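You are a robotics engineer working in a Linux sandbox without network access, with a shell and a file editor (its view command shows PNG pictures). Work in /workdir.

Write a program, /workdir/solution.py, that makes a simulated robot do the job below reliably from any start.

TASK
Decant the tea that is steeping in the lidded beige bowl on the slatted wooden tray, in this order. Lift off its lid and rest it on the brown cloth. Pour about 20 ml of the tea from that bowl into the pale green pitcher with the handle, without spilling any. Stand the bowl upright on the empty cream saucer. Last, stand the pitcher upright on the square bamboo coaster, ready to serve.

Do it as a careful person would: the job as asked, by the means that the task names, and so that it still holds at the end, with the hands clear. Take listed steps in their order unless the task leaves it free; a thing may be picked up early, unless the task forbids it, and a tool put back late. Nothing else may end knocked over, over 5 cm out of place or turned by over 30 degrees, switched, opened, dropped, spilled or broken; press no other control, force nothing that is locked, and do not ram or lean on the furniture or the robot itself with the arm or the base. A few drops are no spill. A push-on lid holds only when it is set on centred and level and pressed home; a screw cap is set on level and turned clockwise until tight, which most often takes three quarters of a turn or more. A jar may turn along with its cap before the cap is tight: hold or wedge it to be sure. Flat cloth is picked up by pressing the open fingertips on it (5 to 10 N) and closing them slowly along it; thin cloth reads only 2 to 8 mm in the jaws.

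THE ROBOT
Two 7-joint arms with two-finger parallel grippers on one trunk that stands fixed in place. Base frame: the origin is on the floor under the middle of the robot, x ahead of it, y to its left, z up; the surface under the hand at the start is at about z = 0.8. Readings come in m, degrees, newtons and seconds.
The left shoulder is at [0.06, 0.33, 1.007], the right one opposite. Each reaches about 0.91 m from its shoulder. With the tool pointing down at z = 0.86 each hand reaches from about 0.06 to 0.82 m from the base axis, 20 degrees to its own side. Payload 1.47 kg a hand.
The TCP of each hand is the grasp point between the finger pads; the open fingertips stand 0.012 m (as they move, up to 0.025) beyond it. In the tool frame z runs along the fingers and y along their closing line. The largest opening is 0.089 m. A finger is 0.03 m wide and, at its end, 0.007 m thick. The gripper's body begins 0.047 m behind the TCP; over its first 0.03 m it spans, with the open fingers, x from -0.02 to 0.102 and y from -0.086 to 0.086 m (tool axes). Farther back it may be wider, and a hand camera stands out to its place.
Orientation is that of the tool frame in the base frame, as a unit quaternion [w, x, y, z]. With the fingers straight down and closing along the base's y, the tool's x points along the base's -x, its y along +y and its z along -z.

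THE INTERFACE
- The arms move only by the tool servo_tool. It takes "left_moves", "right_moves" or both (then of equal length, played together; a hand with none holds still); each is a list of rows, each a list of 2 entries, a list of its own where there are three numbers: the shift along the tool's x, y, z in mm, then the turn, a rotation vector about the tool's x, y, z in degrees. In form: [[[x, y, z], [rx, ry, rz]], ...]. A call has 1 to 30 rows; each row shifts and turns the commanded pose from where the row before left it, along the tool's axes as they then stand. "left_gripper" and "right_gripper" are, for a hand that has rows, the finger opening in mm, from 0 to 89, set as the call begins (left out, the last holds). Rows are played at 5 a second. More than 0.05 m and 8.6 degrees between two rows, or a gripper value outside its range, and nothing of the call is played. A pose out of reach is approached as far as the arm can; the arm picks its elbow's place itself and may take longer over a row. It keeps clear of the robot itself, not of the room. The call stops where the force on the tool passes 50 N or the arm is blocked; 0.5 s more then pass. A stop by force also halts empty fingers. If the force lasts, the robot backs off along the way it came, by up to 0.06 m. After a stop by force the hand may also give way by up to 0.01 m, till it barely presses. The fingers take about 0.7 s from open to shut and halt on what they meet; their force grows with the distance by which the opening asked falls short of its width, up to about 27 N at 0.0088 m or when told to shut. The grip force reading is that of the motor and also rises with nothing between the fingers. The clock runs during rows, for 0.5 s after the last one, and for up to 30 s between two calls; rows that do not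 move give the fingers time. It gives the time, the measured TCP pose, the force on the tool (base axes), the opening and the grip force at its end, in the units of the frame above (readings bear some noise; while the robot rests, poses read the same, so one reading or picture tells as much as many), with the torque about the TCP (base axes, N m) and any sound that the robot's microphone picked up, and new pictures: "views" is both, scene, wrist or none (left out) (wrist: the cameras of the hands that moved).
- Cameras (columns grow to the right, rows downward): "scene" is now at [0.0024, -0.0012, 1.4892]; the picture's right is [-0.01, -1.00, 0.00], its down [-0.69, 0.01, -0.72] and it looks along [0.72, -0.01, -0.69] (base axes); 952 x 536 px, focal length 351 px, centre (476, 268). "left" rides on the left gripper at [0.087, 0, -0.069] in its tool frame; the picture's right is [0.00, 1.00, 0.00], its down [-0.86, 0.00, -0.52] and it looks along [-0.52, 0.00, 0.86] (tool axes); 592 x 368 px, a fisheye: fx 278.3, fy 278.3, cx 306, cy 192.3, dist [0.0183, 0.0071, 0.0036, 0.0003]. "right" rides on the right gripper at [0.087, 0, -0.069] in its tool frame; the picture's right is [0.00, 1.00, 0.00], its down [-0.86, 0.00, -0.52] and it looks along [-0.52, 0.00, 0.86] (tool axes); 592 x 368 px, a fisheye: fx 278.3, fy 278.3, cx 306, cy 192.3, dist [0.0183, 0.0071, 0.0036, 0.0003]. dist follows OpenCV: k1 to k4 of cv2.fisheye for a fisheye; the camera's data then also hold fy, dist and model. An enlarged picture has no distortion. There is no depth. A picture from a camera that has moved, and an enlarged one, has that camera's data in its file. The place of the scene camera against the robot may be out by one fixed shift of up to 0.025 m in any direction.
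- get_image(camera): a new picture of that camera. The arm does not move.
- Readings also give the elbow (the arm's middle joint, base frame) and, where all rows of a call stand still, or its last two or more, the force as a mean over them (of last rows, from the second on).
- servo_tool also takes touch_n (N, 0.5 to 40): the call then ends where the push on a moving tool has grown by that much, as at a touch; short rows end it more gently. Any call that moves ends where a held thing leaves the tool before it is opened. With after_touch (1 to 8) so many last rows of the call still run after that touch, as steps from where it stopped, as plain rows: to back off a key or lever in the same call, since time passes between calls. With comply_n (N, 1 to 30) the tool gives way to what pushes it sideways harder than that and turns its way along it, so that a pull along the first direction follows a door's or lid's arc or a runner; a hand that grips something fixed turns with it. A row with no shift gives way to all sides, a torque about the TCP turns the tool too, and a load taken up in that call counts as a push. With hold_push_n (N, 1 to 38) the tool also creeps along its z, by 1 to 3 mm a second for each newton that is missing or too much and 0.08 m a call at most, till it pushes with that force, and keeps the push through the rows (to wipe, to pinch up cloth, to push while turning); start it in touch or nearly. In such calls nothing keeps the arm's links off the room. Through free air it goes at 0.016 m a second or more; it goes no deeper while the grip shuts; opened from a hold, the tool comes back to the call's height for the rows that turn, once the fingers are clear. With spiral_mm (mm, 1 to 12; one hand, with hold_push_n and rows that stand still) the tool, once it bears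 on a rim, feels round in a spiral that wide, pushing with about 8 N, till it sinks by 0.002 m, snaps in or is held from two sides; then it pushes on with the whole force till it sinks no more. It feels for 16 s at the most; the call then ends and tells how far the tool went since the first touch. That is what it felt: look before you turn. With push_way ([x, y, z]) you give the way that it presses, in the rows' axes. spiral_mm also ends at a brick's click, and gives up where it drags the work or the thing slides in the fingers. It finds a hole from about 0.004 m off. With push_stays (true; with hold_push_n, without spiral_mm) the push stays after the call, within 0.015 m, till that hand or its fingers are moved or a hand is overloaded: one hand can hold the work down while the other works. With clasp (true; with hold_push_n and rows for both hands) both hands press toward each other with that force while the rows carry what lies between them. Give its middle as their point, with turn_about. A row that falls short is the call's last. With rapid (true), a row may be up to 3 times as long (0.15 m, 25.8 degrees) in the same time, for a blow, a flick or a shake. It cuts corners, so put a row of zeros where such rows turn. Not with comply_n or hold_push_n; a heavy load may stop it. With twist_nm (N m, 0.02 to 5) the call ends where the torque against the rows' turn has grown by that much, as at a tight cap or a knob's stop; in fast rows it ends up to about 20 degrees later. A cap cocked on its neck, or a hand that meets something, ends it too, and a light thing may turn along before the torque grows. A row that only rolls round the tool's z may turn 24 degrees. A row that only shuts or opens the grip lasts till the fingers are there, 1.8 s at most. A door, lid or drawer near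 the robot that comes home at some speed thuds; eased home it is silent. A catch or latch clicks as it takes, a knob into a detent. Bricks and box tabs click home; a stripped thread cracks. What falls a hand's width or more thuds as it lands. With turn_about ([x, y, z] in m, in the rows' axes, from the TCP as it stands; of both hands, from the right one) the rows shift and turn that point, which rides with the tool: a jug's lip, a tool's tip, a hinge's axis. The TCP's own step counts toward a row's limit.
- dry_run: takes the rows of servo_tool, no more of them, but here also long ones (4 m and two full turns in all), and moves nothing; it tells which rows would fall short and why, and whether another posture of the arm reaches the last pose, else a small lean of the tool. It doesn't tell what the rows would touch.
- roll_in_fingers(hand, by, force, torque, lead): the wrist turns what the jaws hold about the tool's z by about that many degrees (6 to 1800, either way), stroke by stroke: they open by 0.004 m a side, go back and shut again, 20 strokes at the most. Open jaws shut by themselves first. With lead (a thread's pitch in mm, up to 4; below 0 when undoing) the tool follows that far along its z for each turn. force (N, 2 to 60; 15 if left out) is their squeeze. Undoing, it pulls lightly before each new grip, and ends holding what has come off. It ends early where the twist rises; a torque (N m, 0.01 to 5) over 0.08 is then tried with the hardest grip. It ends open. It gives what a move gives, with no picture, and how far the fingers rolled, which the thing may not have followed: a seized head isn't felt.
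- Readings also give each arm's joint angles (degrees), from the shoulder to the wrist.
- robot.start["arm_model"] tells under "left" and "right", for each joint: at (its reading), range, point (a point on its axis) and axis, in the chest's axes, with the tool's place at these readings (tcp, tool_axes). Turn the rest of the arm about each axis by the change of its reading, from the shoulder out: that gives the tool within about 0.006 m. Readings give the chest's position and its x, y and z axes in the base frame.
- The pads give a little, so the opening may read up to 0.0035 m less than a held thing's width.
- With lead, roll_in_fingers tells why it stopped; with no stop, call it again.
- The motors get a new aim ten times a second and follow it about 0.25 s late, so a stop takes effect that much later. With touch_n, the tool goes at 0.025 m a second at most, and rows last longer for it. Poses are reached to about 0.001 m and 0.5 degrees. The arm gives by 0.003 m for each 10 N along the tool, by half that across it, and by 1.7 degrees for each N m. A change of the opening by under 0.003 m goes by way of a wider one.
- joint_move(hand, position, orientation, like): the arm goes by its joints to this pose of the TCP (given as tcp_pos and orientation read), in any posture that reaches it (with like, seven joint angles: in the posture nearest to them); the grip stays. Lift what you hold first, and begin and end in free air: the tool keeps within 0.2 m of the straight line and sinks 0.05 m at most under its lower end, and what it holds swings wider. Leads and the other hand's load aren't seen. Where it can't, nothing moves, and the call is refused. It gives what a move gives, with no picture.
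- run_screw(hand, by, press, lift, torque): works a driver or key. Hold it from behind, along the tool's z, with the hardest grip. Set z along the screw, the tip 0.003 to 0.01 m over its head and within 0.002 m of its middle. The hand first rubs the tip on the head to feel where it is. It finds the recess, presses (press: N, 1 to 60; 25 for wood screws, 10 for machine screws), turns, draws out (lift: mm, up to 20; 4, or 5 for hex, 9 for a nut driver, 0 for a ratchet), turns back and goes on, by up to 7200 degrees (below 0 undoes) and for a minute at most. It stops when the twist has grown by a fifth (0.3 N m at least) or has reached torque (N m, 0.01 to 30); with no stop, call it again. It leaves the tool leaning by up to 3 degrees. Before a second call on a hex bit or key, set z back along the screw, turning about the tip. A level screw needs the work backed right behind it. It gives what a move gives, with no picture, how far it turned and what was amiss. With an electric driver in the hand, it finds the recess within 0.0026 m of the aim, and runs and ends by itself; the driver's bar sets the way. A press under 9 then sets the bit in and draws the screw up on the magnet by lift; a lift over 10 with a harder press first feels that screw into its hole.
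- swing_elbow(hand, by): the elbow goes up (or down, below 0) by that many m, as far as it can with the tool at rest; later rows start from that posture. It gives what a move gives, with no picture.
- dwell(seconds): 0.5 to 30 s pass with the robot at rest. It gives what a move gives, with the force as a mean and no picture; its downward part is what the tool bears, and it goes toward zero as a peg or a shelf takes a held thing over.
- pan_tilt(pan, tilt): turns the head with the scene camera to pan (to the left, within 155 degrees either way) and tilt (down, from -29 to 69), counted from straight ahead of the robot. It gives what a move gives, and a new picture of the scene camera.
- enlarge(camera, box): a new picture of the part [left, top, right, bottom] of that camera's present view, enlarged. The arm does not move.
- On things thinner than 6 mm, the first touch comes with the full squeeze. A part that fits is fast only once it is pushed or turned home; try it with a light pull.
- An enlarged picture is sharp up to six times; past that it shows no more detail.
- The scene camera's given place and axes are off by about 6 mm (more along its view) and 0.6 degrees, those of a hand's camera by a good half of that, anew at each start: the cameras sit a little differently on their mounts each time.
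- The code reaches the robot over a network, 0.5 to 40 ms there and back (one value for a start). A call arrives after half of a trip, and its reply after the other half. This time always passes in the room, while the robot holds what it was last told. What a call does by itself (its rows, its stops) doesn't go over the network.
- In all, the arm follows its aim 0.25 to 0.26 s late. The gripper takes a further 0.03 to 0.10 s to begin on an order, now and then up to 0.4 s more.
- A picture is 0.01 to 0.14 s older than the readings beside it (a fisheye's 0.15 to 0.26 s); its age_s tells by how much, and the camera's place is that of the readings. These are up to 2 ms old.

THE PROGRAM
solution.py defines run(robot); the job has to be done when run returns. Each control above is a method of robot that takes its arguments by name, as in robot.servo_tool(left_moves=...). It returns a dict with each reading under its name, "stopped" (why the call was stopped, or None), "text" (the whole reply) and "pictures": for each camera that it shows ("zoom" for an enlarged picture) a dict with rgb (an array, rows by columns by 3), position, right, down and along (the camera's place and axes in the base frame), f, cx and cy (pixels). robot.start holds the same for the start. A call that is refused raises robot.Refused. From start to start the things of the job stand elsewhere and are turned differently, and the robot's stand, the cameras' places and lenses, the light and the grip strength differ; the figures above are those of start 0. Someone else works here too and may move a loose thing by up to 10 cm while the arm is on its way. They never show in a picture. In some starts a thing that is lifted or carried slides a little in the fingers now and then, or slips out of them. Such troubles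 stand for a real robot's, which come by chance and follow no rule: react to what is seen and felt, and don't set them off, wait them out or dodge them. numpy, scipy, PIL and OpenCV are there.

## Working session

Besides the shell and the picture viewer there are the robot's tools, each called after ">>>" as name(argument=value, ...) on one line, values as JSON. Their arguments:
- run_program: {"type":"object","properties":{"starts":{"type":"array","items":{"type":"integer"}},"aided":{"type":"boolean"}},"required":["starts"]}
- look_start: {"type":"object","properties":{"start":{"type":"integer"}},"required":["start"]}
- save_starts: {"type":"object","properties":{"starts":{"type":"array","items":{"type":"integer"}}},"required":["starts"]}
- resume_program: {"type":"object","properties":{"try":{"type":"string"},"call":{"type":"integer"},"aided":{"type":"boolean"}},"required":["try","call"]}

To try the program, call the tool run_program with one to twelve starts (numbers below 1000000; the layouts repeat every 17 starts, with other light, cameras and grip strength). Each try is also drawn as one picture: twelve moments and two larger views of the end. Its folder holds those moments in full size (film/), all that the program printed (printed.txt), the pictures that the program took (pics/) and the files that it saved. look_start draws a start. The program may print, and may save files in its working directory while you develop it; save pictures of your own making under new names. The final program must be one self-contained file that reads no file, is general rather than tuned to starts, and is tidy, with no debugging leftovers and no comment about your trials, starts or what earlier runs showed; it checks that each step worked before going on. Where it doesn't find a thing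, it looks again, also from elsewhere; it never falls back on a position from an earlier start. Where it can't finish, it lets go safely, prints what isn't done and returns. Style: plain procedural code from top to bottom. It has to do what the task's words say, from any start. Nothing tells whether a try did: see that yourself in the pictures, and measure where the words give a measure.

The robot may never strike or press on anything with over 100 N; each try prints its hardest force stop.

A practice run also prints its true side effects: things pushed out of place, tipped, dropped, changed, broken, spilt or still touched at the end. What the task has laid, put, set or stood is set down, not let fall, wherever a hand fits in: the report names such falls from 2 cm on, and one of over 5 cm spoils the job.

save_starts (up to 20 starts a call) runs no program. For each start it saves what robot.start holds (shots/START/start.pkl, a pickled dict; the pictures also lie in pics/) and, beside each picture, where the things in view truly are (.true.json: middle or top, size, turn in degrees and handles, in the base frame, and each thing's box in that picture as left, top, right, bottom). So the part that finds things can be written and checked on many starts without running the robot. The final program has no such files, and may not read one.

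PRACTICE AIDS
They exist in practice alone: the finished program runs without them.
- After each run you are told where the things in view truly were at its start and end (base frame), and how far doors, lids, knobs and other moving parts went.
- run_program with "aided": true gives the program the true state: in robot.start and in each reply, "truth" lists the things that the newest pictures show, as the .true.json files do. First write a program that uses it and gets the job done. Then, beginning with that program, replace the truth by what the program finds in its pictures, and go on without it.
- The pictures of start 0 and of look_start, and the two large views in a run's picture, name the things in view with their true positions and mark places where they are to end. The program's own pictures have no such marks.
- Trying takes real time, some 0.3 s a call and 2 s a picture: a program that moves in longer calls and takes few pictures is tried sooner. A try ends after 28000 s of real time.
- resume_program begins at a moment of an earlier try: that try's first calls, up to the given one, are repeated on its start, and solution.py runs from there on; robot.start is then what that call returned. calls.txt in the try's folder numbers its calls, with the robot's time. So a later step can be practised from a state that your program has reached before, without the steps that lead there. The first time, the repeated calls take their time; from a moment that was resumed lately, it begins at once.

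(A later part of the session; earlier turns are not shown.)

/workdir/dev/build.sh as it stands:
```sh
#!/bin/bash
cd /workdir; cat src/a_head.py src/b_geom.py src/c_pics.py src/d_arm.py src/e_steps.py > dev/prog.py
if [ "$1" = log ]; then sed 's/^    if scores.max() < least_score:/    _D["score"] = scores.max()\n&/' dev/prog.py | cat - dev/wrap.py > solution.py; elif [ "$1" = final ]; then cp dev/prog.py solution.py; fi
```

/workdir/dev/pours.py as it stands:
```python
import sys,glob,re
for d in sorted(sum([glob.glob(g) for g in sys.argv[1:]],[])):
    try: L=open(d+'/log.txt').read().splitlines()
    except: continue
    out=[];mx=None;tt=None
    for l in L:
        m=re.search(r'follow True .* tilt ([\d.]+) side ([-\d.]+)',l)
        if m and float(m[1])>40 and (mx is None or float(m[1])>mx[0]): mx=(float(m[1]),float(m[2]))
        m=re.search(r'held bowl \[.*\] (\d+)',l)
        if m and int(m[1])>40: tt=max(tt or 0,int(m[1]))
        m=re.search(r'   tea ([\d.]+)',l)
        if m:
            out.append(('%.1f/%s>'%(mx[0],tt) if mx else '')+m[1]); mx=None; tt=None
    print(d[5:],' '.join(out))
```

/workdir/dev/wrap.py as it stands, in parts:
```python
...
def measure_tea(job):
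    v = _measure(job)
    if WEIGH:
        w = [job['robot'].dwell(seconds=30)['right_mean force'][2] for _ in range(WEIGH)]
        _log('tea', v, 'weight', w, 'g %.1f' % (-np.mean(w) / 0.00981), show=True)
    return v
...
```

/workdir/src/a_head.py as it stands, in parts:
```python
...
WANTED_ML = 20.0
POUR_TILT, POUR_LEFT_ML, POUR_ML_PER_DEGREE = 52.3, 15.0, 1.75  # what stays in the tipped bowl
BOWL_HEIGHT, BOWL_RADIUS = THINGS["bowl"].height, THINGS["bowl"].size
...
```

>>> run_program(starts=[221,225,227,230,233,237], aided=true)

```text
start 221: the program ran to its end; ended at 225 s after 133 calls; force stops 0; side effects: none; picture: runs/053_start221/film.png
truly, at the start (base frame, m): gaiwan lid middle [0.674, -0.177, 0.909], turned -90.0 degrees; tea cloth middle [0.563, 0.282, 0.803]; gaiwan bowl middle [0.674, -0.177, 0.878], turned -90.0 degrees; tea pitcher middle [0.37, -0.004, 0.837], turned 112.0 degrees; gaiwan saucer middle [0.756, -0.153, 0.857], turned -90.0 degrees; bamboo coaster middle [0.407, -0.232, 0.804], turned 33.0 degrees; tea cup middle [0.61, -0.005, 0.866], turned -90.0 degrees; third tassel lock tip middle [0.536, -0.176, 0.842], turned to 0.1 degrees (shut -80.0, open 80.0); second tassel lock tip middle [0.537, -0.169, 0.843], turned to 0.1 degrees (shut -80.0, open 80.0); fourth tassel lock tip middle [0.538, -0.184, 0.842], turned to 0.0 degrees (shut -80.0, open 80.0); fifth tassel lock tip middle [0.538, -0.191, 0.84], turned to 0.0 degrees (shut -80.0, open 80.0); first tassel lock tip middle [0.535, -0.161, 0.841], turned to 1.1 degrees (shut -80.0, open 80.0); third tassel lock middle [0.568, -0.182, 0.858], turned to -0.1 degrees (shut -80.0, open 80.0); fifth tassel lock middle [0.568, -0.191, 0.857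], turned to -0.1 degrees (shut -80.0, open 80.0); second tassel lock middle [0.569, -0.178, 0.858], turned to -0.1 degrees (shut -80.0, open 80.0); first tassel lock middle [0.569, -0.173, 0.857], turned to -0.1 degrees (shut -80.0, open 80.0)
truly, at the end (base frame, m): gaiwan lid middle [0.565, 0.283, 0.816], turned -54.0 degrees; tea cloth middle [0.563, 0.282, 0.803]; gaiwan bowl middle [0.758, -0.151, 0.882], turned -98.0 degrees; tea pitcher middle [0.404, -0.216, 0.841], turned 103.0 degrees; gaiwan saucer middle [0.757, -0.153, 0.857], turned -91.0 degrees; bamboo coaster middle [0.407, -0.232, 0.804], turned 33.0 degrees; fifth tassel lock middle [0.568, -0.191, 0.857], turned to -0.4 degrees (shut -80.0, open 80.0); fourth tassel lock middle [0.568, -0.187, 0.858], turned to -0.5 degrees (shut -80.0, open 80.0); third tassel lock middle [0.568, -0.182, 0.858], turned to -0.5 degrees (shut -80.0, open 80.0); tea scale tare button middle [0.502, 0.515, 0.819], slid to -0.0 (shut 0.0, open 0.002); second tassel lock middle [0.569, -0.178, 0.858], turned to -0.4 degrees (shut -80.0, open 80.0); tassel middle [0.595, -0.189, 0.858], turned to 0.3 degrees (shut -70.0, open 70.0); first tassel lock middle [0.569, -0.173, 0.857], turned to -0.4 degrees (shut -80.0, open 80.0); fifth tassel lock tip middle [0.538, -0.191, 0.841], turned to -0.0 degrees (shut -80.0, open 80.0); fourth tassel lock tip middle [0.538, -0.184, 0.842], turned to -0.0 degrees (shut -80.0, open 80.0); tea spoon middle [0.56, 0.43, 0.807], turned -4.0 degrees
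truly, parts that move: third tassel lock tip turns from -80 (shut) to 80 (open) degrees: 0.1 at the start, 0.1 to 0.2 on the way, 0.2 at the end; second tassel lock tip turns from -80 (shut) to 80 (open) degrees: 0.1 at the start, 0.1 to 0.2 on the way, 0.2 at the end; fourth tassel lock tip turns from -80 (shut) to 80 (open) degrees: 0 at the start, 0 to 0 on the way, -0 at the end; fifth tassel lock tip turns from -80 (shut) to 80 (open) degrees: 0 at the start, 0 to 0 on the way, -0 at the end; first tassel lock tip turns from -80 (shut) to 80 (open) degrees: 1.1 at the start, 1.1 to 1.3 on the way, 1.3 at the end; third tassel lock turns from -80 (shut) to 80 (open) degrees: -0.1 at the start, -0.5 to -0.1 on the way, -0.5 at the end; fifth tassel lock turns from -80 (shut) to 80 (open) degrees: -0.1 at the start, -0.4 to -0.1 on the way, -0.4 at the end; second tassel lock turns from -80 (shut) to 80 (open) degrees: -0.1 at the start, -0.4 to -0.1 on the way, -0.4 at the end
34 SPOIL cloth [-85.0, -40.0, 0.0]
80 SPOIL pitcher [18.0, -86.0, 0.0]
148 Poured 22 ml.
148 SPOIL saucer [-24.0, -95.0, 0.0]
174 SPOIL pitcher [-53.0, -69.0, 0.0]
174 SPOIL coaster [-99.0, -7.0, 0.0]
225 The tea is decanted and ready to serve.

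start 225: the program ran to its end; ended at 197 s after 114 calls; force stops 0; side effects: none; picture: runs/053_start225/film.png
truly, at the start (base frame, m): gaiwan lid middle [0.674, -0.227, 0.909], turned -90.0 degrees; tea cloth middle [0.563, 0.232, 0.803]; gaiwan bowl middle [0.674, -0.227, 0.878], turned -90.0 degrees; tea pitcher middle [0.291, 0.133, 0.837], turned -107.0 degrees; gaiwan saucer middle [0.756, -0.203, 0.857], turned -90.0 degrees; bamboo coaster middle [0.426, -0.178, 0.804], turned 30.0 degrees; third tassel lock tip middle [0.536, -0.226, 0.842], turned to 0.1 degrees (shut -80.0, open 80.0); first tassel lock tip middle [0.535, -0.211, 0.841], turned to 1.1 degrees (shut -80.0, open 80.0); second tassel lock tip middle [0.537, -0.219, 0.843], turned to 0.1 degrees (shut -80.0, open 80.0); fourth tassel lock tip middle [0.538, -0.234, 0.842], turned to 0.0 degrees (shut -80.0, open 80.0); fifth tassel lock tip middle [0.538, -0.241, 0.84], turned to 0.0 degrees (shut -80.0, open 80.0); third tassel lock middle [0.568, -0.232, 0.858], turned to -0.1 degrees (shut -80.0, open 80.0); second tassel lock middle [0.569, -0.228, 0.858], turned to -0.1 degrees (shut -80.0, open 80.0); first tassel lock middle [0.569, -0.223, 0.857], turned to -0.1 degrees (shut -80.0, open 80.0); fifth tassel lock middle [0.568, -0.241, 0.857], turned to -0.1 degrees (shut -80.0, open 80.0); tassel middle [0.595, -0.239, 0.858], turned to 0.0 degrees (shut -70.0, open 70.0)
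truly, at the end (base frame, m): gaiwan lid middle [0.564, 0.233, 0.816], turned -53.0 degrees; tea cloth middle [0.563, 0.232, 0.803]; gaiwan bowl middle [0.759, -0.205, 0.882], turned -101.0 degrees; tea pitcher middle [0.435, -0.193, 0.841], turned -70.0 degrees; gaiwan saucer middle [0.759, -0.205, 0.857], turned -92.0 degrees; bamboo coaster middle [0.426, -0.178, 0.804], turned 30.0 degrees; fifth tassel lock middle [0.568, -0.241, 0.857], turned to -0.7 degrees (shut -80.0, open 80.0); fourth tassel lock middle [0.568, -0.237, 0.858], turned to -0.7 degrees (shut -80.0, open 80.0); third tassel lock middle [0.568, -0.232, 0.858], turned to -0.7 degrees (shut -80.0, open 80.0); second tassel lock middle [0.569, -0.228, 0.858], turned to -0.7 degrees (shut -80.0, open 80.0); tassel middle [0.595, -0.239, 0.858], turned to 0.4 degrees (shut -70.0, open 70.0); first tassel lock middle [0.569, -0.223, 0.857], turned to -0.6 degrees (shut -80.0, open 80.0); fifth tassel lock tip middle [0.538, -0.241, 0.841], turned to -0.0 degrees (shut -80.0, open 80.0); fourth tassel lock tip middle [0.538, -0.234, 0.842], turned to -0.0 degrees (shut -80.0, open 80.0); tea scale tare button middle [0.502, 0.465, 0.819], slid to -0.0 (shut 0.0, open 0.002); third tassel lock tip middle [0.536, -0.226, 0.842], turned to 0.3 degrees (shut -80.0, open 80.0)
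truly, parts that move: third tassel lock tip turns from -80 (shut) to 80 (open) degrees: 0.1 at the start, 0.1 to 0.3 on the way, 0.3 at the end; first tassel lock tip turns from -80 (shut) to 80 (open) degrees: 1.1 at the start, 1.1 to 1.4 on the way, 1.4 at the end; second tassel lock tip turns from -80 (shut) to 80 (open) degrees: 0.1 at the start, 0.1 to 0.2 on the way, 0.2 at the end; fourth tassel lock tip turns from -80 (shut) to 80 (open) degrees: 0 at the start, 0 to 0 on the way, -0 at the end; fifth tassel lock tip turns from -80 (shut) to 80 (open) degrees: 0 at the start, 0 to 0 on the way, -0 at the end; third tassel lock turns from -80 (shut) to 80 (open) degrees: -0.1 at the start, -0.7 to -0.1 on the way, -0.7 at the end; second tassel lock turns from -80 (shut) to 80 (open) degrees: -0.1 at the start, -0.7 to -0.1 on the way, -0.7 at the end; first tassel lock turns from -80 (shut) to 80 (open) degrees: -0.1 at the start, -0.6 to -0.1 on the way, -0.6 at the end
34 SPOIL cloth [94.0, 4.0, 0.0]
78 SPOIL pitcher [-71.0, 55.0, 0.0]
119 Poured 18 ml.
119 SPOIL saucer [-5.0, -86.0, 0.0]
147 SPOIL pitcher [-62.0, -60.0, 0.0]
147 SPOIL coaster [3.0, 88.0, 0.0]
197 The tea is decanted and ready to serve.

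start 227: the program ran to its end; ended at 219 s after 126 calls; force stops 0; side effects: none; picture: runs/053_start227/film.png
truly, at the start (base frame, m): gaiwan lid middle [0.674, -0.077, 0.909], turned -90.0 degrees; tea cloth middle [0.563, 0.382, 0.803]; gaiwan bowl middle [0.674, -0.077, 0.878], turned -90.0 degrees; tea pitcher middle [0.267, -0.052, 0.837], turned -176.0 degrees; gaiwan saucer middle [0.78, -0.053, 0.857], turned -6.0 degrees; bamboo coaster middle [0.272, -0.198, 0.804], turned -58.0 degrees; tea cup middle [0.61, 0.095, 0.866], turned -90.0 degrees; fifth tassel lock tip middle [0.538, -0.091, 0.84], turned to 0.0 degrees (shut -80.0, open 80.0); fourth tassel lock tip middle [0.539, -0.084, 0.842], turned to 0.0 degrees (shut -80.0, open 80.0); third tassel lock tip middle [0.536, -0.076, 0.842], turned to 0.1 degrees (shut -80.0, open 80.0); fifth tassel lock middle [0.568, -0.091, 0.857], turned to -0.1 degrees (shut -80.0, open 80.0); fourth tassel lock middle [0.568, -0.087, 0.858], turned to -0.1 degrees (shut -80.0, open 80.0); second tassel lock tip middle [0.537, -0.069, 0.843], turned to 0.1 degrees (shut -80.0, open 80.0); third tassel lock middle [0.568, -0.082, 0.858], turned to -0.1 degrees (shut -80.0, open 80.0); first tassel lock tip middle [0.535, -0.061, 0.841], turned to 1.1 degrees (shut -80.0, open 80.0); first tassel lock middle [0.569, -0.073, 0.857], turned to -0.1 degrees (shut -80.0, open 80.0)
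truly, at the end (base frame, m): gaiwan lid middle [0.564, 0.382, 0.816], turned -85.0 degrees; tea cloth middle [0.563, 0.382, 0.803]; gaiwan bowl middle [0.779, -0.057, 0.882], turned -98.0 degrees; tea pitcher middle [0.266, -0.187, 0.841], turned 129.0 degrees; gaiwan saucer middle [0.78, -0.053, 0.857], turned -6.0 degrees; bamboo coaster middle [0.272, -0.198, 0.804], turned -58.0 degrees; yellow paper sheet middle [0.585, -0.42, 0.8]; burgundy satin cord middle [0.592, -0.428, 0.802]
truly, parts that move: fifth tassel lock tip turns from -80 (shut) to 80 (open) degrees: 0 at the start, 0 to 0 on the way, -0 at the end; fourth tassel lock tip turns from -80 (shut) to 80 (open) degrees: 0 at the start, 0 to 0 on the way, -0 at the end; third tassel lock tip turns from -80 (shut) to 80 (open) degrees: 0.1 at the start, 0.1 to 0.2 on the way, 0.2 at the end; fifth tassel lock turns from -80 (shut) to 80 (open) degrees: -0.1 at the start, -0.3 to -0.1 on the way, -0.3 at the end; fourth tassel lock turns from -80 (shut) to 80 (open) degrees: -0.1 at the start, -0.4 to -0.1 on the way, -0.4 at the end; second tassel lock tip turns from -80 (shut) to 80 (open) degrees: 0.1 at the start, 0.1 to 0.2 on the way, 0.2 at the end; third tassel lock turns from -80 (shut) to 80 (open) degrees: -0.1 at the start, -0.4 to -0.1 on the way, -0.4 at the end; first tassel lock tip turns from -80 (shut) to 80 (open) degrees: 1.1 at the start, 1.1 to 1.3 on the way, 1.3 at the end
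53 SPOIL cloth [-69.0, -61.0, 0.0]
102 SPOIL pitcher [-19.0, -94.0, 0.0]
140 Poured 18 ml.
140 SPOIL saucer [5.0, -90.0, 0.0]
167 SPOIL pitcher [-22.0, -89.0, 0.0]
167 SPOIL coaster [-35.0, -91.0, 0.0]
219 The tea is decanted and ready to serve.

start 230: the program ran to its end; ended at 193 s after 114 calls; force stops 0; side effects: none; picture: runs/053_start230/film.png
truly, at the start (base frame, m): gaiwan lid middle [0.724, -0.226, 0.909], turned -90.0 degrees; tea cloth middle [0.613, 0.232, 0.803]; gaiwan bowl middle [0.724, -0.226, 0.878], turned -90.0 degrees; tea pitcher middle [0.424, -0.274, 0.837], turned 88.0 degrees; gaiwan saucer middle [0.806, -0.202, 0.857], turned -90.0 degrees; bamboo coaster middle [0.421, -0.574, 0.804], turned -130.0 degrees
truly, at the end (base frame, m): gaiwan lid middle [0.613, 0.236, 0.816], turned -57.0 degrees; tea cloth middle [0.613, 0.232, 0.803]; gaiwan bowl middle [0.808, -0.203, 0.882], turned -103.0 degrees; tea pitcher middle [0.43, -0.561, 0.841], turned 63.0 degrees; gaiwan saucer middle [0.806, -0.203, 0.857], turned -91.0 degrees; bamboo coaster middle [0.421, -0.574, 0.804], turned -131.0 degrees; fifth tassel lock middle [0.618, -0.241, 0.857], turned to -0.4 degrees (shut -80.0, open 80.0); fourth tassel lock middle [0.618, -0.237, 0.858], turned to -0.4 degrees (shut -80.0, open 80.0); third tassel lock middle [0.618, -0.232, 0.858], turned to -0.4 degrees (shut -80.0, open 80.0); tea scale tare button middle [0.552, 0.465, 0.819], slid to -0.0 (shut 0.0, open 0.002); second tassel lock middle [0.619, -0.227, 0.858], turned to -0.4 degrees (shut -80.0, open 80.0); fifth tassel lock tip middle [0.588, -0.241, 0.841], turned to -0.0 degrees (shut -80.0, open 80.0); fourth tassel lock tip middle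 [0.588, -0.233, 0.842], turned to -0.0 degrees (shut -80.0, open 80.0); first tassel lock middle [0.619, -0.223, 0.857], turned to -0.4 degrees (shut -80.0, open 80.0); third tassel lock tip middle [0.586, -0.226, 0.842], turned to 0.2 degrees (shut -80.0, open 80.0); tassel middle [0.645, -0.239, 0.858], turned to 0.2 degrees (shut -70.0, open 70.0)
truly, parts that move: tea scale tare button slides from 0 (shut) to 2 (open) mm: -0 at the start, -0 to -0 on the way, -0 at the end; fifth tassel lock turns from -80 (shut) to 80 (open) degrees: -0.1 at the start, -0.4 to -0.1 on the way, -0.4 at the end; third tassel lock turns from -80 (shut) to 80 (open) degrees: -0.1 at the start, -0.4 to -0.1 on the way, -0.4 at the end; second tassel lock turns from -80 (shut) to 80 (open) degrees: -0.1 at the start, -0.4 to -0.1 on the way, -0.4 at the end; fifth tassel lock tip turns from -80 (shut) to 80 (open) degrees: 0 at the start, 0 to 0 on the way, -0 at the end; fourth tassel lock tip turns from -80 (shut) to 80 (open) degrees: 0 at the start, 0 to 0 on the way, -0 at the end; first tassel lock turns from -80 (shut) to 80 (open) degrees: -0.1 at the start, -0.4 to -0.1 on the way, -0.4 at the end; third tassel lock tip turns from -80 (shut) to 80 (open) degrees: 0.1 at the start, 0.1 to 0.2 on the way, 0.2 at the end
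34 SPOIL cloth [43.0, 74.0, 0.0]
39 SLID lid [-16.0, 0.0, 25.0] [-20.0, 1.0, 29.0] 3
78 SPOIL pitcher [-72.0, 47.0, 0.0]
117 Poured 19 ml.
117 SPOIL saucer [-26.0, -93.0, 0.0]
144 SPOIL pitcher [1.0, -92.0, 0.0]
144 SPOIL coaster [-13.0, 88.0, 0.0]
193 The tea is decanted and ready to serve.

start 233: the program ran to its end; ended at 206 s after 118 calls; force stops 0; side effects: none; picture: runs/053_start233/film.png
truly, at the start (base frame, m): gaiwan lid middle [0.674, -0.227, 0.909], turned -90.0 degrees; tea cloth middle [0.563, 0.232, 0.803]; gaiwan bowl middle [0.674, -0.227, 0.878], turned -90.0 degrees; tea pitcher middle [0.315, 0.162, 0.837], turned -42.0 degrees; gaiwan saucer middle [0.756, -0.203, 0.857], turned -90.0 degrees; bamboo coaster middle [0.441, -0.324, 0.804], turned 161.0 degrees; third tassel lock tip middle [0.536, -0.226, 0.842], turned to 0.1 degrees (shut -80.0, open 80.0); fourth tassel lock tip middle [0.538, -0.234, 0.842], turned to 0.0 degrees (shut -80.0, open 80.0); second tassel lock tip middle [0.537, -0.219, 0.843], turned to 0.1 degrees (shut -80.0, open 80.0); fifth tassel lock tip middle [0.538, -0.241, 0.84], turned to 0.0 degrees (shut -80.0, open 80.0); first tassel lock tip middle [0.535, -0.211, 0.841], turned to 1.1 degrees (shut -80.0, open 80.0); fourth tassel lock middle [0.568, -0.237, 0.858], turned to -0.1 degrees (shut -80.0, open 80.0); third tassel lock middle [0.568, -0.232, 0.858], turned to -0.1 degrees (shut -80.0, open 80.0); fifth tassel lock middle [0.568, -0.241, 0.857], turned to -0.1 degrees (shut -80.0, open 80.0); second tassel lock middle [0.569, -0.228, 0.858], turned to -0.1 degrees (shut -80.0, open 80.0); first tassel lock middle [0.569, -0.223, 0.857], turned to -0.1 degrees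 (shut -80.0, open 80.0)
truly, at the end (base frame, m): gaiwan lid middle [0.565, 0.235, 0.816], turned -52.0 degrees; tea cloth middle [0.563, 0.232, 0.803]; gaiwan bowl middle [0.755, -0.202, 0.882], turned -100.0 degrees; tea pitcher middle [0.443, -0.338, 0.841], turned -85.0 degrees; gaiwan saucer middle [0.755, -0.202, 0.857], turned -89.0 degrees; bamboo coaster middle [0.441, -0.324, 0.804], turned 161.0 degrees; fifth tassel lock middle [0.568, -0.241, 0.857], turned to -0.4 degrees (shut -80.0, open 80.0); fourth tassel lock middle [0.568, -0.237, 0.858], turned to -0.4 degrees (shut -80.0, open 80.0); third tassel lock middle [0.568, -0.232, 0.858], turned to -0.4 degrees (shut -80.0, open 80.0); second tassel lock middle [0.569, -0.228, 0.858], turned to -0.4 degrees (shut -80.0, open 80.0); tassel middle [0.595, -0.239, 0.858], turned to 0.2 degrees (shut -70.0, open 70.0); first tassel lock middle [0.569, -0.223, 0.857], turned to -0.3 degrees (shut -80.0, open 80.0); fifth tassel lock tip middle [0.538, -0.241, 0.841], turned to -0.0 degrees (shut -80.0, open 80.0); fourth tassel lock tip middle [0.538, -0.234, 0.842], turned to -0.1 degrees (shut -80.0, open 80.0); tea scale tare button middle [0.502, 0.465, 0.819], slid to -0.0 (shut 0.0, open 0.002); third tassel lock tip middle [0.536, -0.226, 0.842], turned to 0.3 degrees (shut -80.0, open 80.0)
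truly, parts that move: third tassel lock tip turns from -80 (shut) to 80 (open) degrees: 0.1 at the start, 0.1 to 0.3 on the way, 0.3 at the end; fourth tassel lock tip turns from -80 (shut) to 80 (open) degrees: 0 at the start, -0.1 to 0 on the way, -0.1 at the end; second tassel lock tip turns from -80 (shut) to 80 (open) degrees: 0.1 at the start, 0.1 to 0.2 on the way, 0.2 at the end; fifth tassel lock tip turns from -80 (shut) to 80 (open) degrees: 0 at the start, 0 to 0 on the way, -0 at the end; first tassel lock tip turns from -80 (shut) to 80 (open) degrees: 1.1 at the start, 1.1 to 1.4 on the way, 1.4 at the end; fourth tassel lock turns from -80 (shut) to 80 (open) degrees: -0.1 at the start, -0.4 to -0.1 on the way, -0.4 at the end; third tassel lock turns from -80 (shut) to 80 (open) degrees: -0.1 at the start, -0.4 to -0.1 on the way, -0.4 at the end; fifth tassel lock turns from -80 (shut) to 80 (open) degrees: -0.1 at the start, -0.4 to -0.1 on the way, -0.4 at the end
34 SPOIL cloth [92.0, -30.0, 0.0]
79 SPOIL pitcher [86.0, 28.0, 0.0]
90 SEARCH ['pitcher']
121 Poured 18 ml.
121 SPOIL saucer [-36.0, -83.0, 0.0]
150 SPOIL pitcher [-11.0, 95.0, 0.0]
150 SPOIL coaster [4.0, -96.0, 0.0]
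184 SEARCH ['coaster']
206 The tea is decanted and ready to serve.

start 237: the program ran to its end; ended at 316 s after 183 calls; force stops 0; side effects: none; picture: runs/053_start237/film.png
truly, at the start (base frame, m): gaiwan lid middle [0.674, -0.177, 0.909], turned -90.0 degrees; tea cloth middle [0.563, 0.282, 0.803]; gaiwan bowl middle [0.674, -0.177, 0.878], turned -90.0 degrees; tea pitcher middle [0.356, 0.202, 0.837], turned -109.0 degrees; gaiwan saucer middle [0.756, -0.153, 0.857], turned -90.0 degrees; bamboo coaster middle [0.298, -0.08, 0.804], turned 23.0 degrees; yellow paper sheet middle [0.585, -0.52, 0.8]; burgundy satin cord middle [0.592, -0.528, 0.802]
truly, at the end (base frame, m): gaiwan lid middle [0.563, 0.287, 0.816], turned -53.0 degrees; tea cloth middle [0.563, 0.282, 0.803]; gaiwan bowl middle [0.757, -0.153, 0.882], turned -96.0 degrees; tea pitcher middle [0.308, -0.09, 0.841], turned -47.0 degrees; gaiwan saucer middle [0.757, -0.153, 0.857], turned -90.0 degrees; bamboo coaster middle [0.298, -0.08, 0.804], turned 23.0 degrees; fifth tassel lock middle [0.568, -0.191, 0.857], turned to -0.5 degrees (shut -80.0, open 80.0); fourth tassel lock middle [0.568, -0.187, 0.858], turned to -0.6 degrees (shut -80.0, open 80.0); third tassel lock middle [0.568, -0.182, 0.858], turned to -0.6 degrees (shut -80.0, open 80.0); tea scale tare button middle [0.502, 0.515, 0.819], slid to -0.0 (shut 0.0, open 0.002); second tassel lock middle [0.569, -0.178, 0.858], turned to -0.5 degrees (shut -80.0, open 80.0); tassel middle [0.595, -0.189, 0.858], turned to 0.3 degrees (shut -70.0, open 70.0); first tassel lock middle [0.569, -0.173, 0.857], turned to -0.5 degrees (shut -80.0, open 80.0); fifth tassel lock tip middle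 [0.538, -0.191, 0.841], turned to -0.0 degrees (shut -80.0, open 80.0); fourth tassel lock tip middle [0.538, -0.184, 0.842], turned to -0.1 degrees (shut -80.0, open 80.0); tea spoon middle [0.56, 0.43, 0.807], turned -4.0 degrees
truly, parts that move: tea scale tare button slides from 0 (shut) to 2 (open) mm: -0 at the start, -0 to -0 on the way, -0 at the end; fifth tassel lock turns from -80 (shut) to 80 (open) degrees: -0.1 at the start, -0.5 to -0.1 on the way, -0.5 at the end; fourth tassel lock turns from -80 (shut) to 80 (open) degrees: -0.1 at the start, -0.6 to -0.1 on the way, -0.6 at the end; third tassel lock turns from -80 (shut) to 80 (open) degrees: -0.1 at the start, -0.6 to -0.1 on the way, -0.6 at the end; second tassel lock turns from -80 (shut) to 80 (open) degrees: -0.1 at the start, -0.5 to -0.1 on the way, -0.5 at the end; tassel turns from -70 (shut) to 70 (open) degrees: 0 at the start, 0 to 0.3 on the way, 0.3 at the end; first tassel lock turns from -80 (shut) to 80 (open) degrees: -0.1 at the start, -0.5 to -0.1 on the way, -0.5 at the end; fifth tassel lock tip turns from -80 (shut) to 80 (open) degrees: 0 at the start, 0 to 0 on the way, -0 at the end
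35 SPOIL cloth [-64.0, -62.0, 0.0]
79 SPOIL pitcher [57.0, 82.0, 0.0]
91 SEARCH ['pitcher']
95 pour_tea: can't see the pitcher
125 SEARCH ['pitcher']
184 Poured 18 ml.
184 SPOIL saucer [64.0, -67.0, 0.0]
192 SEARCH ['saucer']
213 SPOIL pitcher [-94.0, 25.0, 0.0]
213 SPOIL coaster [-45.0, 81.0, 0.0]
243 SEARCH ['coaster']
248 stand_pitcher: can't see the coaster
272 SEARCH ['coaster']
316 The tea is decanted and ready to serve.
```

```bash
cd /workdir; python dev/pours.py 'runs/053*'; dev/build.sh log; echo "WEIGH = 25" >> solution.py; sed -i "s/_log('tea', v, 'weight', w, 'g %.1f' % (-np.mean(w) \/ 0.00981), show=True)/_log('tea', v, 'g %.1f +- %.1f' % (-np.mean(w) \/ 0.00981, np.std(w) \/ 0.00981 \/ len(w) ** .5), show=True)/" solution.py dev/wrap.py; grep -n "+-" solution.py | tail -2
```

```text
053_start221 34.75 52.4/52>18.5 54.3/54>12.75
053_start225 34.25 52.6/53>16.5
053_start227 35.0 52.4/52>17.25
053_start230 34.75 52.6/53>15.75
053_start233 34.75 52.1/52>16.5
053_start237 35.0 34.75 52.2/52>17.0
1123:        _log('tea', v, 'g %.1f +- %.1f' % (-np.mean(w) / 0.00981, np.std(w) / 0.00981 / len(w) ** .5), show=True)
```

>>> run_program(starts=[222,224,231], aided=true)

```text
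start 222: the program ran to its end; ended at 1709 s after 152 calls; force stops 0; side effects: none; picture: runs/054_start222/film.png
truly, at the start (base frame, m): gaiwan lid middle [0.674, -0.177, 0.909], turned -90.0 degrees; tea cloth middle [0.563, 0.282, 0.803]; gaiwan bowl middle [0.674, -0.177, 0.878], turned -90.0 degrees; tea pitcher middle [0.406, 0.113, 0.837], turned 78.0 degrees; gaiwan saucer middle [0.768, -0.155, 0.857], turned -11.0 degrees; bamboo coaster middle [0.235, -0.218, 0.804], turned 5.0 degrees; third tassel lock tip middle [0.536, -0.176, 0.842], turned to 0.1 degrees (shut -80.0, open 80.0); second tassel lock tip middle [0.537, -0.169, 0.843], turned to 0.1 degrees (shut -80.0, open 80.0); first tassel lock tip middle [0.535, -0.161, 0.841], turned to 1.1 degrees (shut -80.0, open 80.0); fourth tassel lock tip middle [0.538, -0.184, 0.842], turned to 0.0 degrees (shut -80.0, open 80.0); fifth tassel lock tip middle [0.538, -0.191, 0.84], turned to 0.0 degrees (shut -80.0, open 80.0); third tassel lock middle [0.568, -0.182, 0.858], turned to -0.1 degrees (shut -80.0, open 80.0); fourth tassel lock middle [0.568, -0.187, 0.858], turned to -0.1 degrees (shut -80.0, open 80.0); second tassel lock middle [0.569, -0.178, 0.858], turned to -0.1 degrees (shut -80.0, open 80.0); fifth tassel lock middle [0.568, -0.191, 0.857], turned to -0.1 degrees (shut -80.0, open 80.0); first tassel lock middle [0.569, -0.173, 0.857], turned to -0.1 degrees (shut -80.0, open 80.0)
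truly, at the end (base frame, m): gaiwan lid middle [0.563, 0.285, 0.816], turned -53.0 degrees; tea cloth middle [0.563, 0.282, 0.803]; gaiwan bowl middle [0.766, -0.154, 0.882], turned -97.0 degrees; tea pitcher middle [0.228, -0.203, 0.841], turned 121.0 degrees; gaiwan saucer middle [0.767, -0.155, 0.857], turned -10.0 degrees; bamboo coaster middle [0.235, -0.218, 0.804], turned 5.0 degrees; fifth tassel lock middle [0.568, -0.191, 0.857], turned to -0.3 degrees (shut -80.0, open 80.0); fourth tassel lock middle [0.568, -0.187, 0.858], turned to -0.3 degrees (shut -80.0, open 80.0); third tassel lock middle [0.568, -0.182, 0.858], turned to -0.3 degrees (shut -80.0, open 80.0); tea scale tare button middle [0.502, 0.515, 0.819], slid to -0.0 (shut 0.0, open 0.002); second tassel lock middle [0.569, -0.178, 0.858], turned to -0.3 degrees (shut -80.0, open 80.0); tassel middle [0.595, -0.189, 0.858], turned to 0.1 degrees (shut -70.0, open 70.0); first tassel lock middle [0.569, -0.173, 0.857], turned to -0.3 degrees (shut -80.0, open 80.0); fifth tassel lock tip middle [0.538, -0.191, 0.841], turned to -0.0 degrees (shut -80.0, open 80.0); fourth tassel lock tip middle [0.538, -0.184, 0.842], turned to -0.0 degrees (shut -80.0, open 80.0); tea spoon middle [0.56, 0.43, 0.807], turned -4.0 degrees
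truly, parts that move: third tassel lock tip turns from -80 (shut) to 80 (open) degrees: 0.1 at the start, 0.1 to 0.2 on the way, 0.2 at the end; second tassel lock tip turns from -80 (shut) to 80 (open) degrees: 0.1 at the start, 0.1 to 0.2 on the way, 0.2 at the end; first tassel lock tip turns from -80 (shut) to 80 (open) degrees: 1.1 at the start, 1.1 to 1.3 on the way, 1.3 at the end; fourth tassel lock tip turns from -80 (shut) to 80 (open) degrees: 0 at the start, 0 to 0 on the way, -0 at the end; fifth tassel lock tip turns from -80 (shut) to 80 (open) degrees: 0 at the start, 0 to 0 on the way, -0 at the end; third tassel lock turns from -80 (shut) to 80 (open) degrees: -0.1 at the start, -0.3 to -0.1 on the way, -0.3 at the end; fourth tassel lock turns from -80 (shut) to 80 (open) degrees: -0.1 at the start, -0.3 to -0.1 on the way, -0.3 at the end; second tassel lock turns from -80 (shut) to 80 (open) degrees: -0.1 at the start, -0.3 to -0.1 on the way, -0.3 at the end
846 tea 34.75 g 139.5 +- 0.7
1638 tea 16.75 g 121.7 +- 0.6
1638 Poured 18 ml.
1710 The tea is decanted and ready to serve.

start 224: the program ran to its end; ended at 1716 s after 154 calls; force stops 0; side effects: none; picture: runs/054_start224/film.png
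truly, at the start (base frame, m): gaiwan lid middle [0.674, -0.176, 0.909], turned -90.0 degrees; tea cloth middle [0.563, 0.282, 0.803]; gaiwan bowl middle [0.674, -0.176, 0.878], turned -90.0 degrees; tea pitcher middle [0.404, 0.031, 0.837], turned -91.0 degrees; gaiwan saucer middle [0.756, -0.152, 0.857], turned -90.0 degrees; bamboo coaster middle [0.469, -0.311, 0.804], turned -2.0 degrees; third tassel lock tip middle [0.536, -0.176, 0.842], turned to 0.1 degrees (shut -80.0, open 80.0); fourth tassel lock tip middle [0.539, -0.183, 0.842], turned to 0.0 degrees (shut -80.0, open 80.0); second tassel lock tip middle [0.537, -0.169, 0.843], turned to 0.1 degrees (shut -80.0, open 80.0); fifth tassel lock tip middle [0.538, -0.191, 0.84], turned to 0.0 degrees (shut -80.0, open 80.0); first tassel lock tip middle [0.535, -0.161, 0.841], turned to 1.1 degrees (shut -80.0, open 80.0); third tassel lock middle [0.568, -0.182, 0.858], turned to -0.1 degrees (shut -80.0, open 80.0); fifth tassel lock middle [0.568, -0.191, 0.857], turned to -0.1 degrees (shut -80.0, open 80.0); first tassel lock middle [0.569, -0.173, 0.857], turned to -0.1 degrees (shut -80.0, open 80.0); tea cup middle [0.61, -0.005, 0.866], turned -90.0 degrees; tassel middle [0.595, -0.189, 0.858], turned to 0.0 degrees (shut -70.0, open 70.0)
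truly, at the end (base frame, m): gaiwan lid middle [0.564, 0.284, 0.816], turned -53.0 degrees; tea cloth middle [0.563, 0.282, 0.803]; gaiwan bowl middle [0.756, -0.153, 0.882], turned -97.0 degrees; tea pitcher middle [0.469, -0.326, 0.841], turned -91.0 degrees; gaiwan saucer middle [0.756, -0.152, 0.857], turned -90.0 degrees; bamboo coaster middle [0.469, -0.311, 0.804], turned -2.0 degrees; fifth tassel lock middle [0.568, -0.191, 0.857], turned to -0.4 degrees (shut -80.0, open 80.0); fourth tassel lock middle [0.568, -0.187, 0.858], turned to -0.4 degrees (shut -80.0, open 80.0); third tassel lock middle [0.568, -0.182, 0.858], turned to -0.4 degrees (shut -80.0, open 80.0); tea scale tare button middle [0.502, 0.515, 0.819], slid to -0.0 (shut 0.0, open 0.002); second tassel lock middle [0.569, -0.177, 0.858], turned to -0.4 degrees (shut -80.0, open 80.0); tassel middle [0.595, -0.189, 0.858], turned to 0.2 degrees (shut -70.0, open 70.0); first tassel lock middle [0.569, -0.173, 0.857], turned to -0.3 degrees (shut -80.0, open 80.0); fifth tassel lock tip middle [0.538, -0.191, 0.841], turned to -0.0 degrees (shut -80.0, open 80.0); fourth tassel lock tip middle [0.538, -0.183, 0.842], turned to -0.0 degrees (shut -80.0, open 80.0); tea spoon middle [0.56, 0.43, 0.807], turned -4.0 degrees
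truly, parts that move: third tassel lock tip turns from -80 (shut) to 80 (open) degrees: 0.1 at the start, 0.1 to 0.2 on the way, 0.2 at the end; fourth tassel lock tip turns from -80 (shut) to 80 (open) degrees: 0 at the start, 0 to 0 on the way, -0 at the end; second tassel lock tip turns from -80 (shut) to 80 (open) degrees: 0.1 at the start, 0.1 to 0.2 on the way, 0.2 at the end; fifth tassel lock tip turns from -80 (shut) to 80 (open) degrees: 0 at the start, 0 to 0 on the way, -0 at the end; first tassel lock tip turns from -80 (shut) to 80 (open) degrees: 1.1 at the start, 1.1 to 1.3 on the way, 1.3 at the end; third tassel lock turns from -80 (shut) to 80 (open) degrees: -0.1 at the start, -0.4 to -0.1 on the way, -0.4 at the end; fifth tassel lock turns from -80 (shut) to 80 (open) degrees: -0.1 at the start, -0.4 to -0.1 on the way, -0.4 at the end; first tassel lock turns from -80 (shut) to 80 (open) degrees: -0.1 at the start, -0.3 to -0.1 on the way, -0.3 at the end
851 tea 35.0 g 140.1 +- 0.4
1644 tea 14.75 g 119.7 +- 0.6
1644 Poured 20 ml.
1716 The tea is decanted and ready to serve.

start 231: the program ran to its end; ended at 1709 s after 154 calls; force stops 0; side effects: none; picture: runs/054_start231/film.png
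truly, at the start (base frame, m): gaiwan lid middle [0.674, -0.227, 0.909], turned -90.0 degrees; tea cloth middle [0.563, 0.232, 0.803]; gaiwan bowl middle [0.674, -0.227, 0.878], turned -90.0 degrees; tea pitcher middle [0.392, 0.028, 0.837], turned -98.0 degrees; gaiwan saucer middle [0.756, -0.203, 0.857], turned -90.0 degrees; bamboo coaster middle [0.472, -0.278, 0.804], turned 43.0 degrees; third tassel lock tip middle [0.536, -0.226, 0.842], turned to 0.1 degrees (shut -80.0, open 80.0); second tassel lock tip middle [0.537, -0.219, 0.843], turned to 0.1 degrees (shut -80.0, open 80.0); first tassel lock tip middle [0.535, -0.211, 0.841], turned to 1.1 degrees (shut -80.0, open 80.0); fourth tassel lock tip middle [0.538, -0.234, 0.842], turned to 0.0 degrees (shut -80.0, open 80.0); fifth tassel lock tip middle [0.538, -0.241, 0.84], turned to 0.0 degrees (shut -80.0, open 80.0); third tassel lock middle [0.568, -0.232, 0.858], turned to -0.1 degrees (shut -80.0, open 80.0); second tassel lock middle [0.569, -0.228, 0.858], turned to -0.1 degrees (shut -80.0, open 80.0); fourth tassel lock middle [0.568, -0.237, 0.858], turned to -0.1 degrees (shut -80.0, open 80.0); first tassel lock middle [0.569, -0.223, 0.857], turned to -0.1 degrees (shut -80.0, open 80.0); fifth tassel lock middle [0.568, -0.241, 0.857], turned to -0.1 degrees (shut -80.0, open 80.0)
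truly, at the end (base frame, m): gaiwan lid middle [0.562, 0.235, 0.816], turned -52.0 degrees; tea cloth middle [0.563, 0.232, 0.803]; gaiwan bowl middle [0.756, -0.201, 0.882], turned -99.0 degrees; tea pitcher middle [0.474, -0.293, 0.841], turned -86.0 degrees; gaiwan saucer middle [0.755, -0.203, 0.857], turned -88.0 degrees; bamboo coaster middle [0.472, -0.278, 0.804], turned 43.0 degrees; fifth tassel lock middle [0.568, -0.241, 0.857], turned to -0.5 degrees (shut -80.0, open 80.0); fourth tassel lock middle [0.568, -0.237, 0.858], turned to -0.5 degrees (shut -80.0, open 80.0); third tassel lock middle [0.568, -0.232, 0.858], turned to -0.5 degrees (shut -80.0, open 80.0); second tassel lock middle [0.569, -0.228, 0.858], turned to -0.5 degrees (shut -80.0, open 80.0); tassel middle [0.595, -0.239, 0.858], turned to 0.3 degrees (shut -70.0, open 70.0); first tassel lock middle [0.569, -0.223, 0.857], turned to -0.4 degrees (shut -80.0, open 80.0); fifth tassel lock tip middle [0.538, -0.241, 0.841], turned to -0.0 degrees (shut -80.0, open 80.0); tea scale tare button middle [0.502, 0.465, 0.819], slid to -0.0 (shut 0.0, open 0.002); fourth tassel lock tip middle [0.538, -0.234, 0.842], turned to -0.0 degrees (shut -80.0, open 80.0); third tassel lock tip middle [0.536, -0.226, 0.842], turned to 0.3 degrees (shut -80.0, open 80.0)
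truly, parts that move: third tassel lock tip turns from -80 (shut) to 80 (open) degrees: 0.1 at the start, 0.1 to 0.3 on the way, 0.3 at the end; second tassel lock tip turns from -80 (shut) to 80 (open) degrees: 0.1 at the start, 0.1 to 0.3 on the way, 0.3 at the end; first tassel lock tip turns from -80 (shut) to 80 (open) degrees: 1.1 at the start, 1.1 to 1.4 on the way, 1.4 at the end; fourth tassel lock tip turns from -80 (shut) to 80 (open) degrees: 0 at the start, 0 to 0 on the way, -0 at the end; fifth tassel lock tip turns from -80 (shut) to 80 (open) degrees: 0 at the start, 0 to 0 on the way, -0 at the end; third tassel lock turns from -80 (shut) to 80 (open) degrees: -0.1 at the start, -0.5 to -0.1 on the way, -0.5 at the end; second tassel lock turns from -80 (shut) to 80 (open) degrees: -0.1 at the start, -0.5 to -0.1 on the way, -0.5 at the end; fourth tassel lock turns from -80 (shut) to 80 (open) degrees: -0.1 at the start, -0.5 to -0.1 on the way, -0.5 at the end
847 tea 35.25 g 139.3 +- 0.6
1638 tea 16.5 g 121.6 +- 0.5
1638 Poured 19 ml.
1709 The tea is decanted and ready to serve.
```

```bash
cd /workdir; sed -i 's/= 52.3, 15.0, 1.75/= 53.2, 15.0, 1.9/' src/a_head.py; dev/build.sh log
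```

```text
(no output)
```

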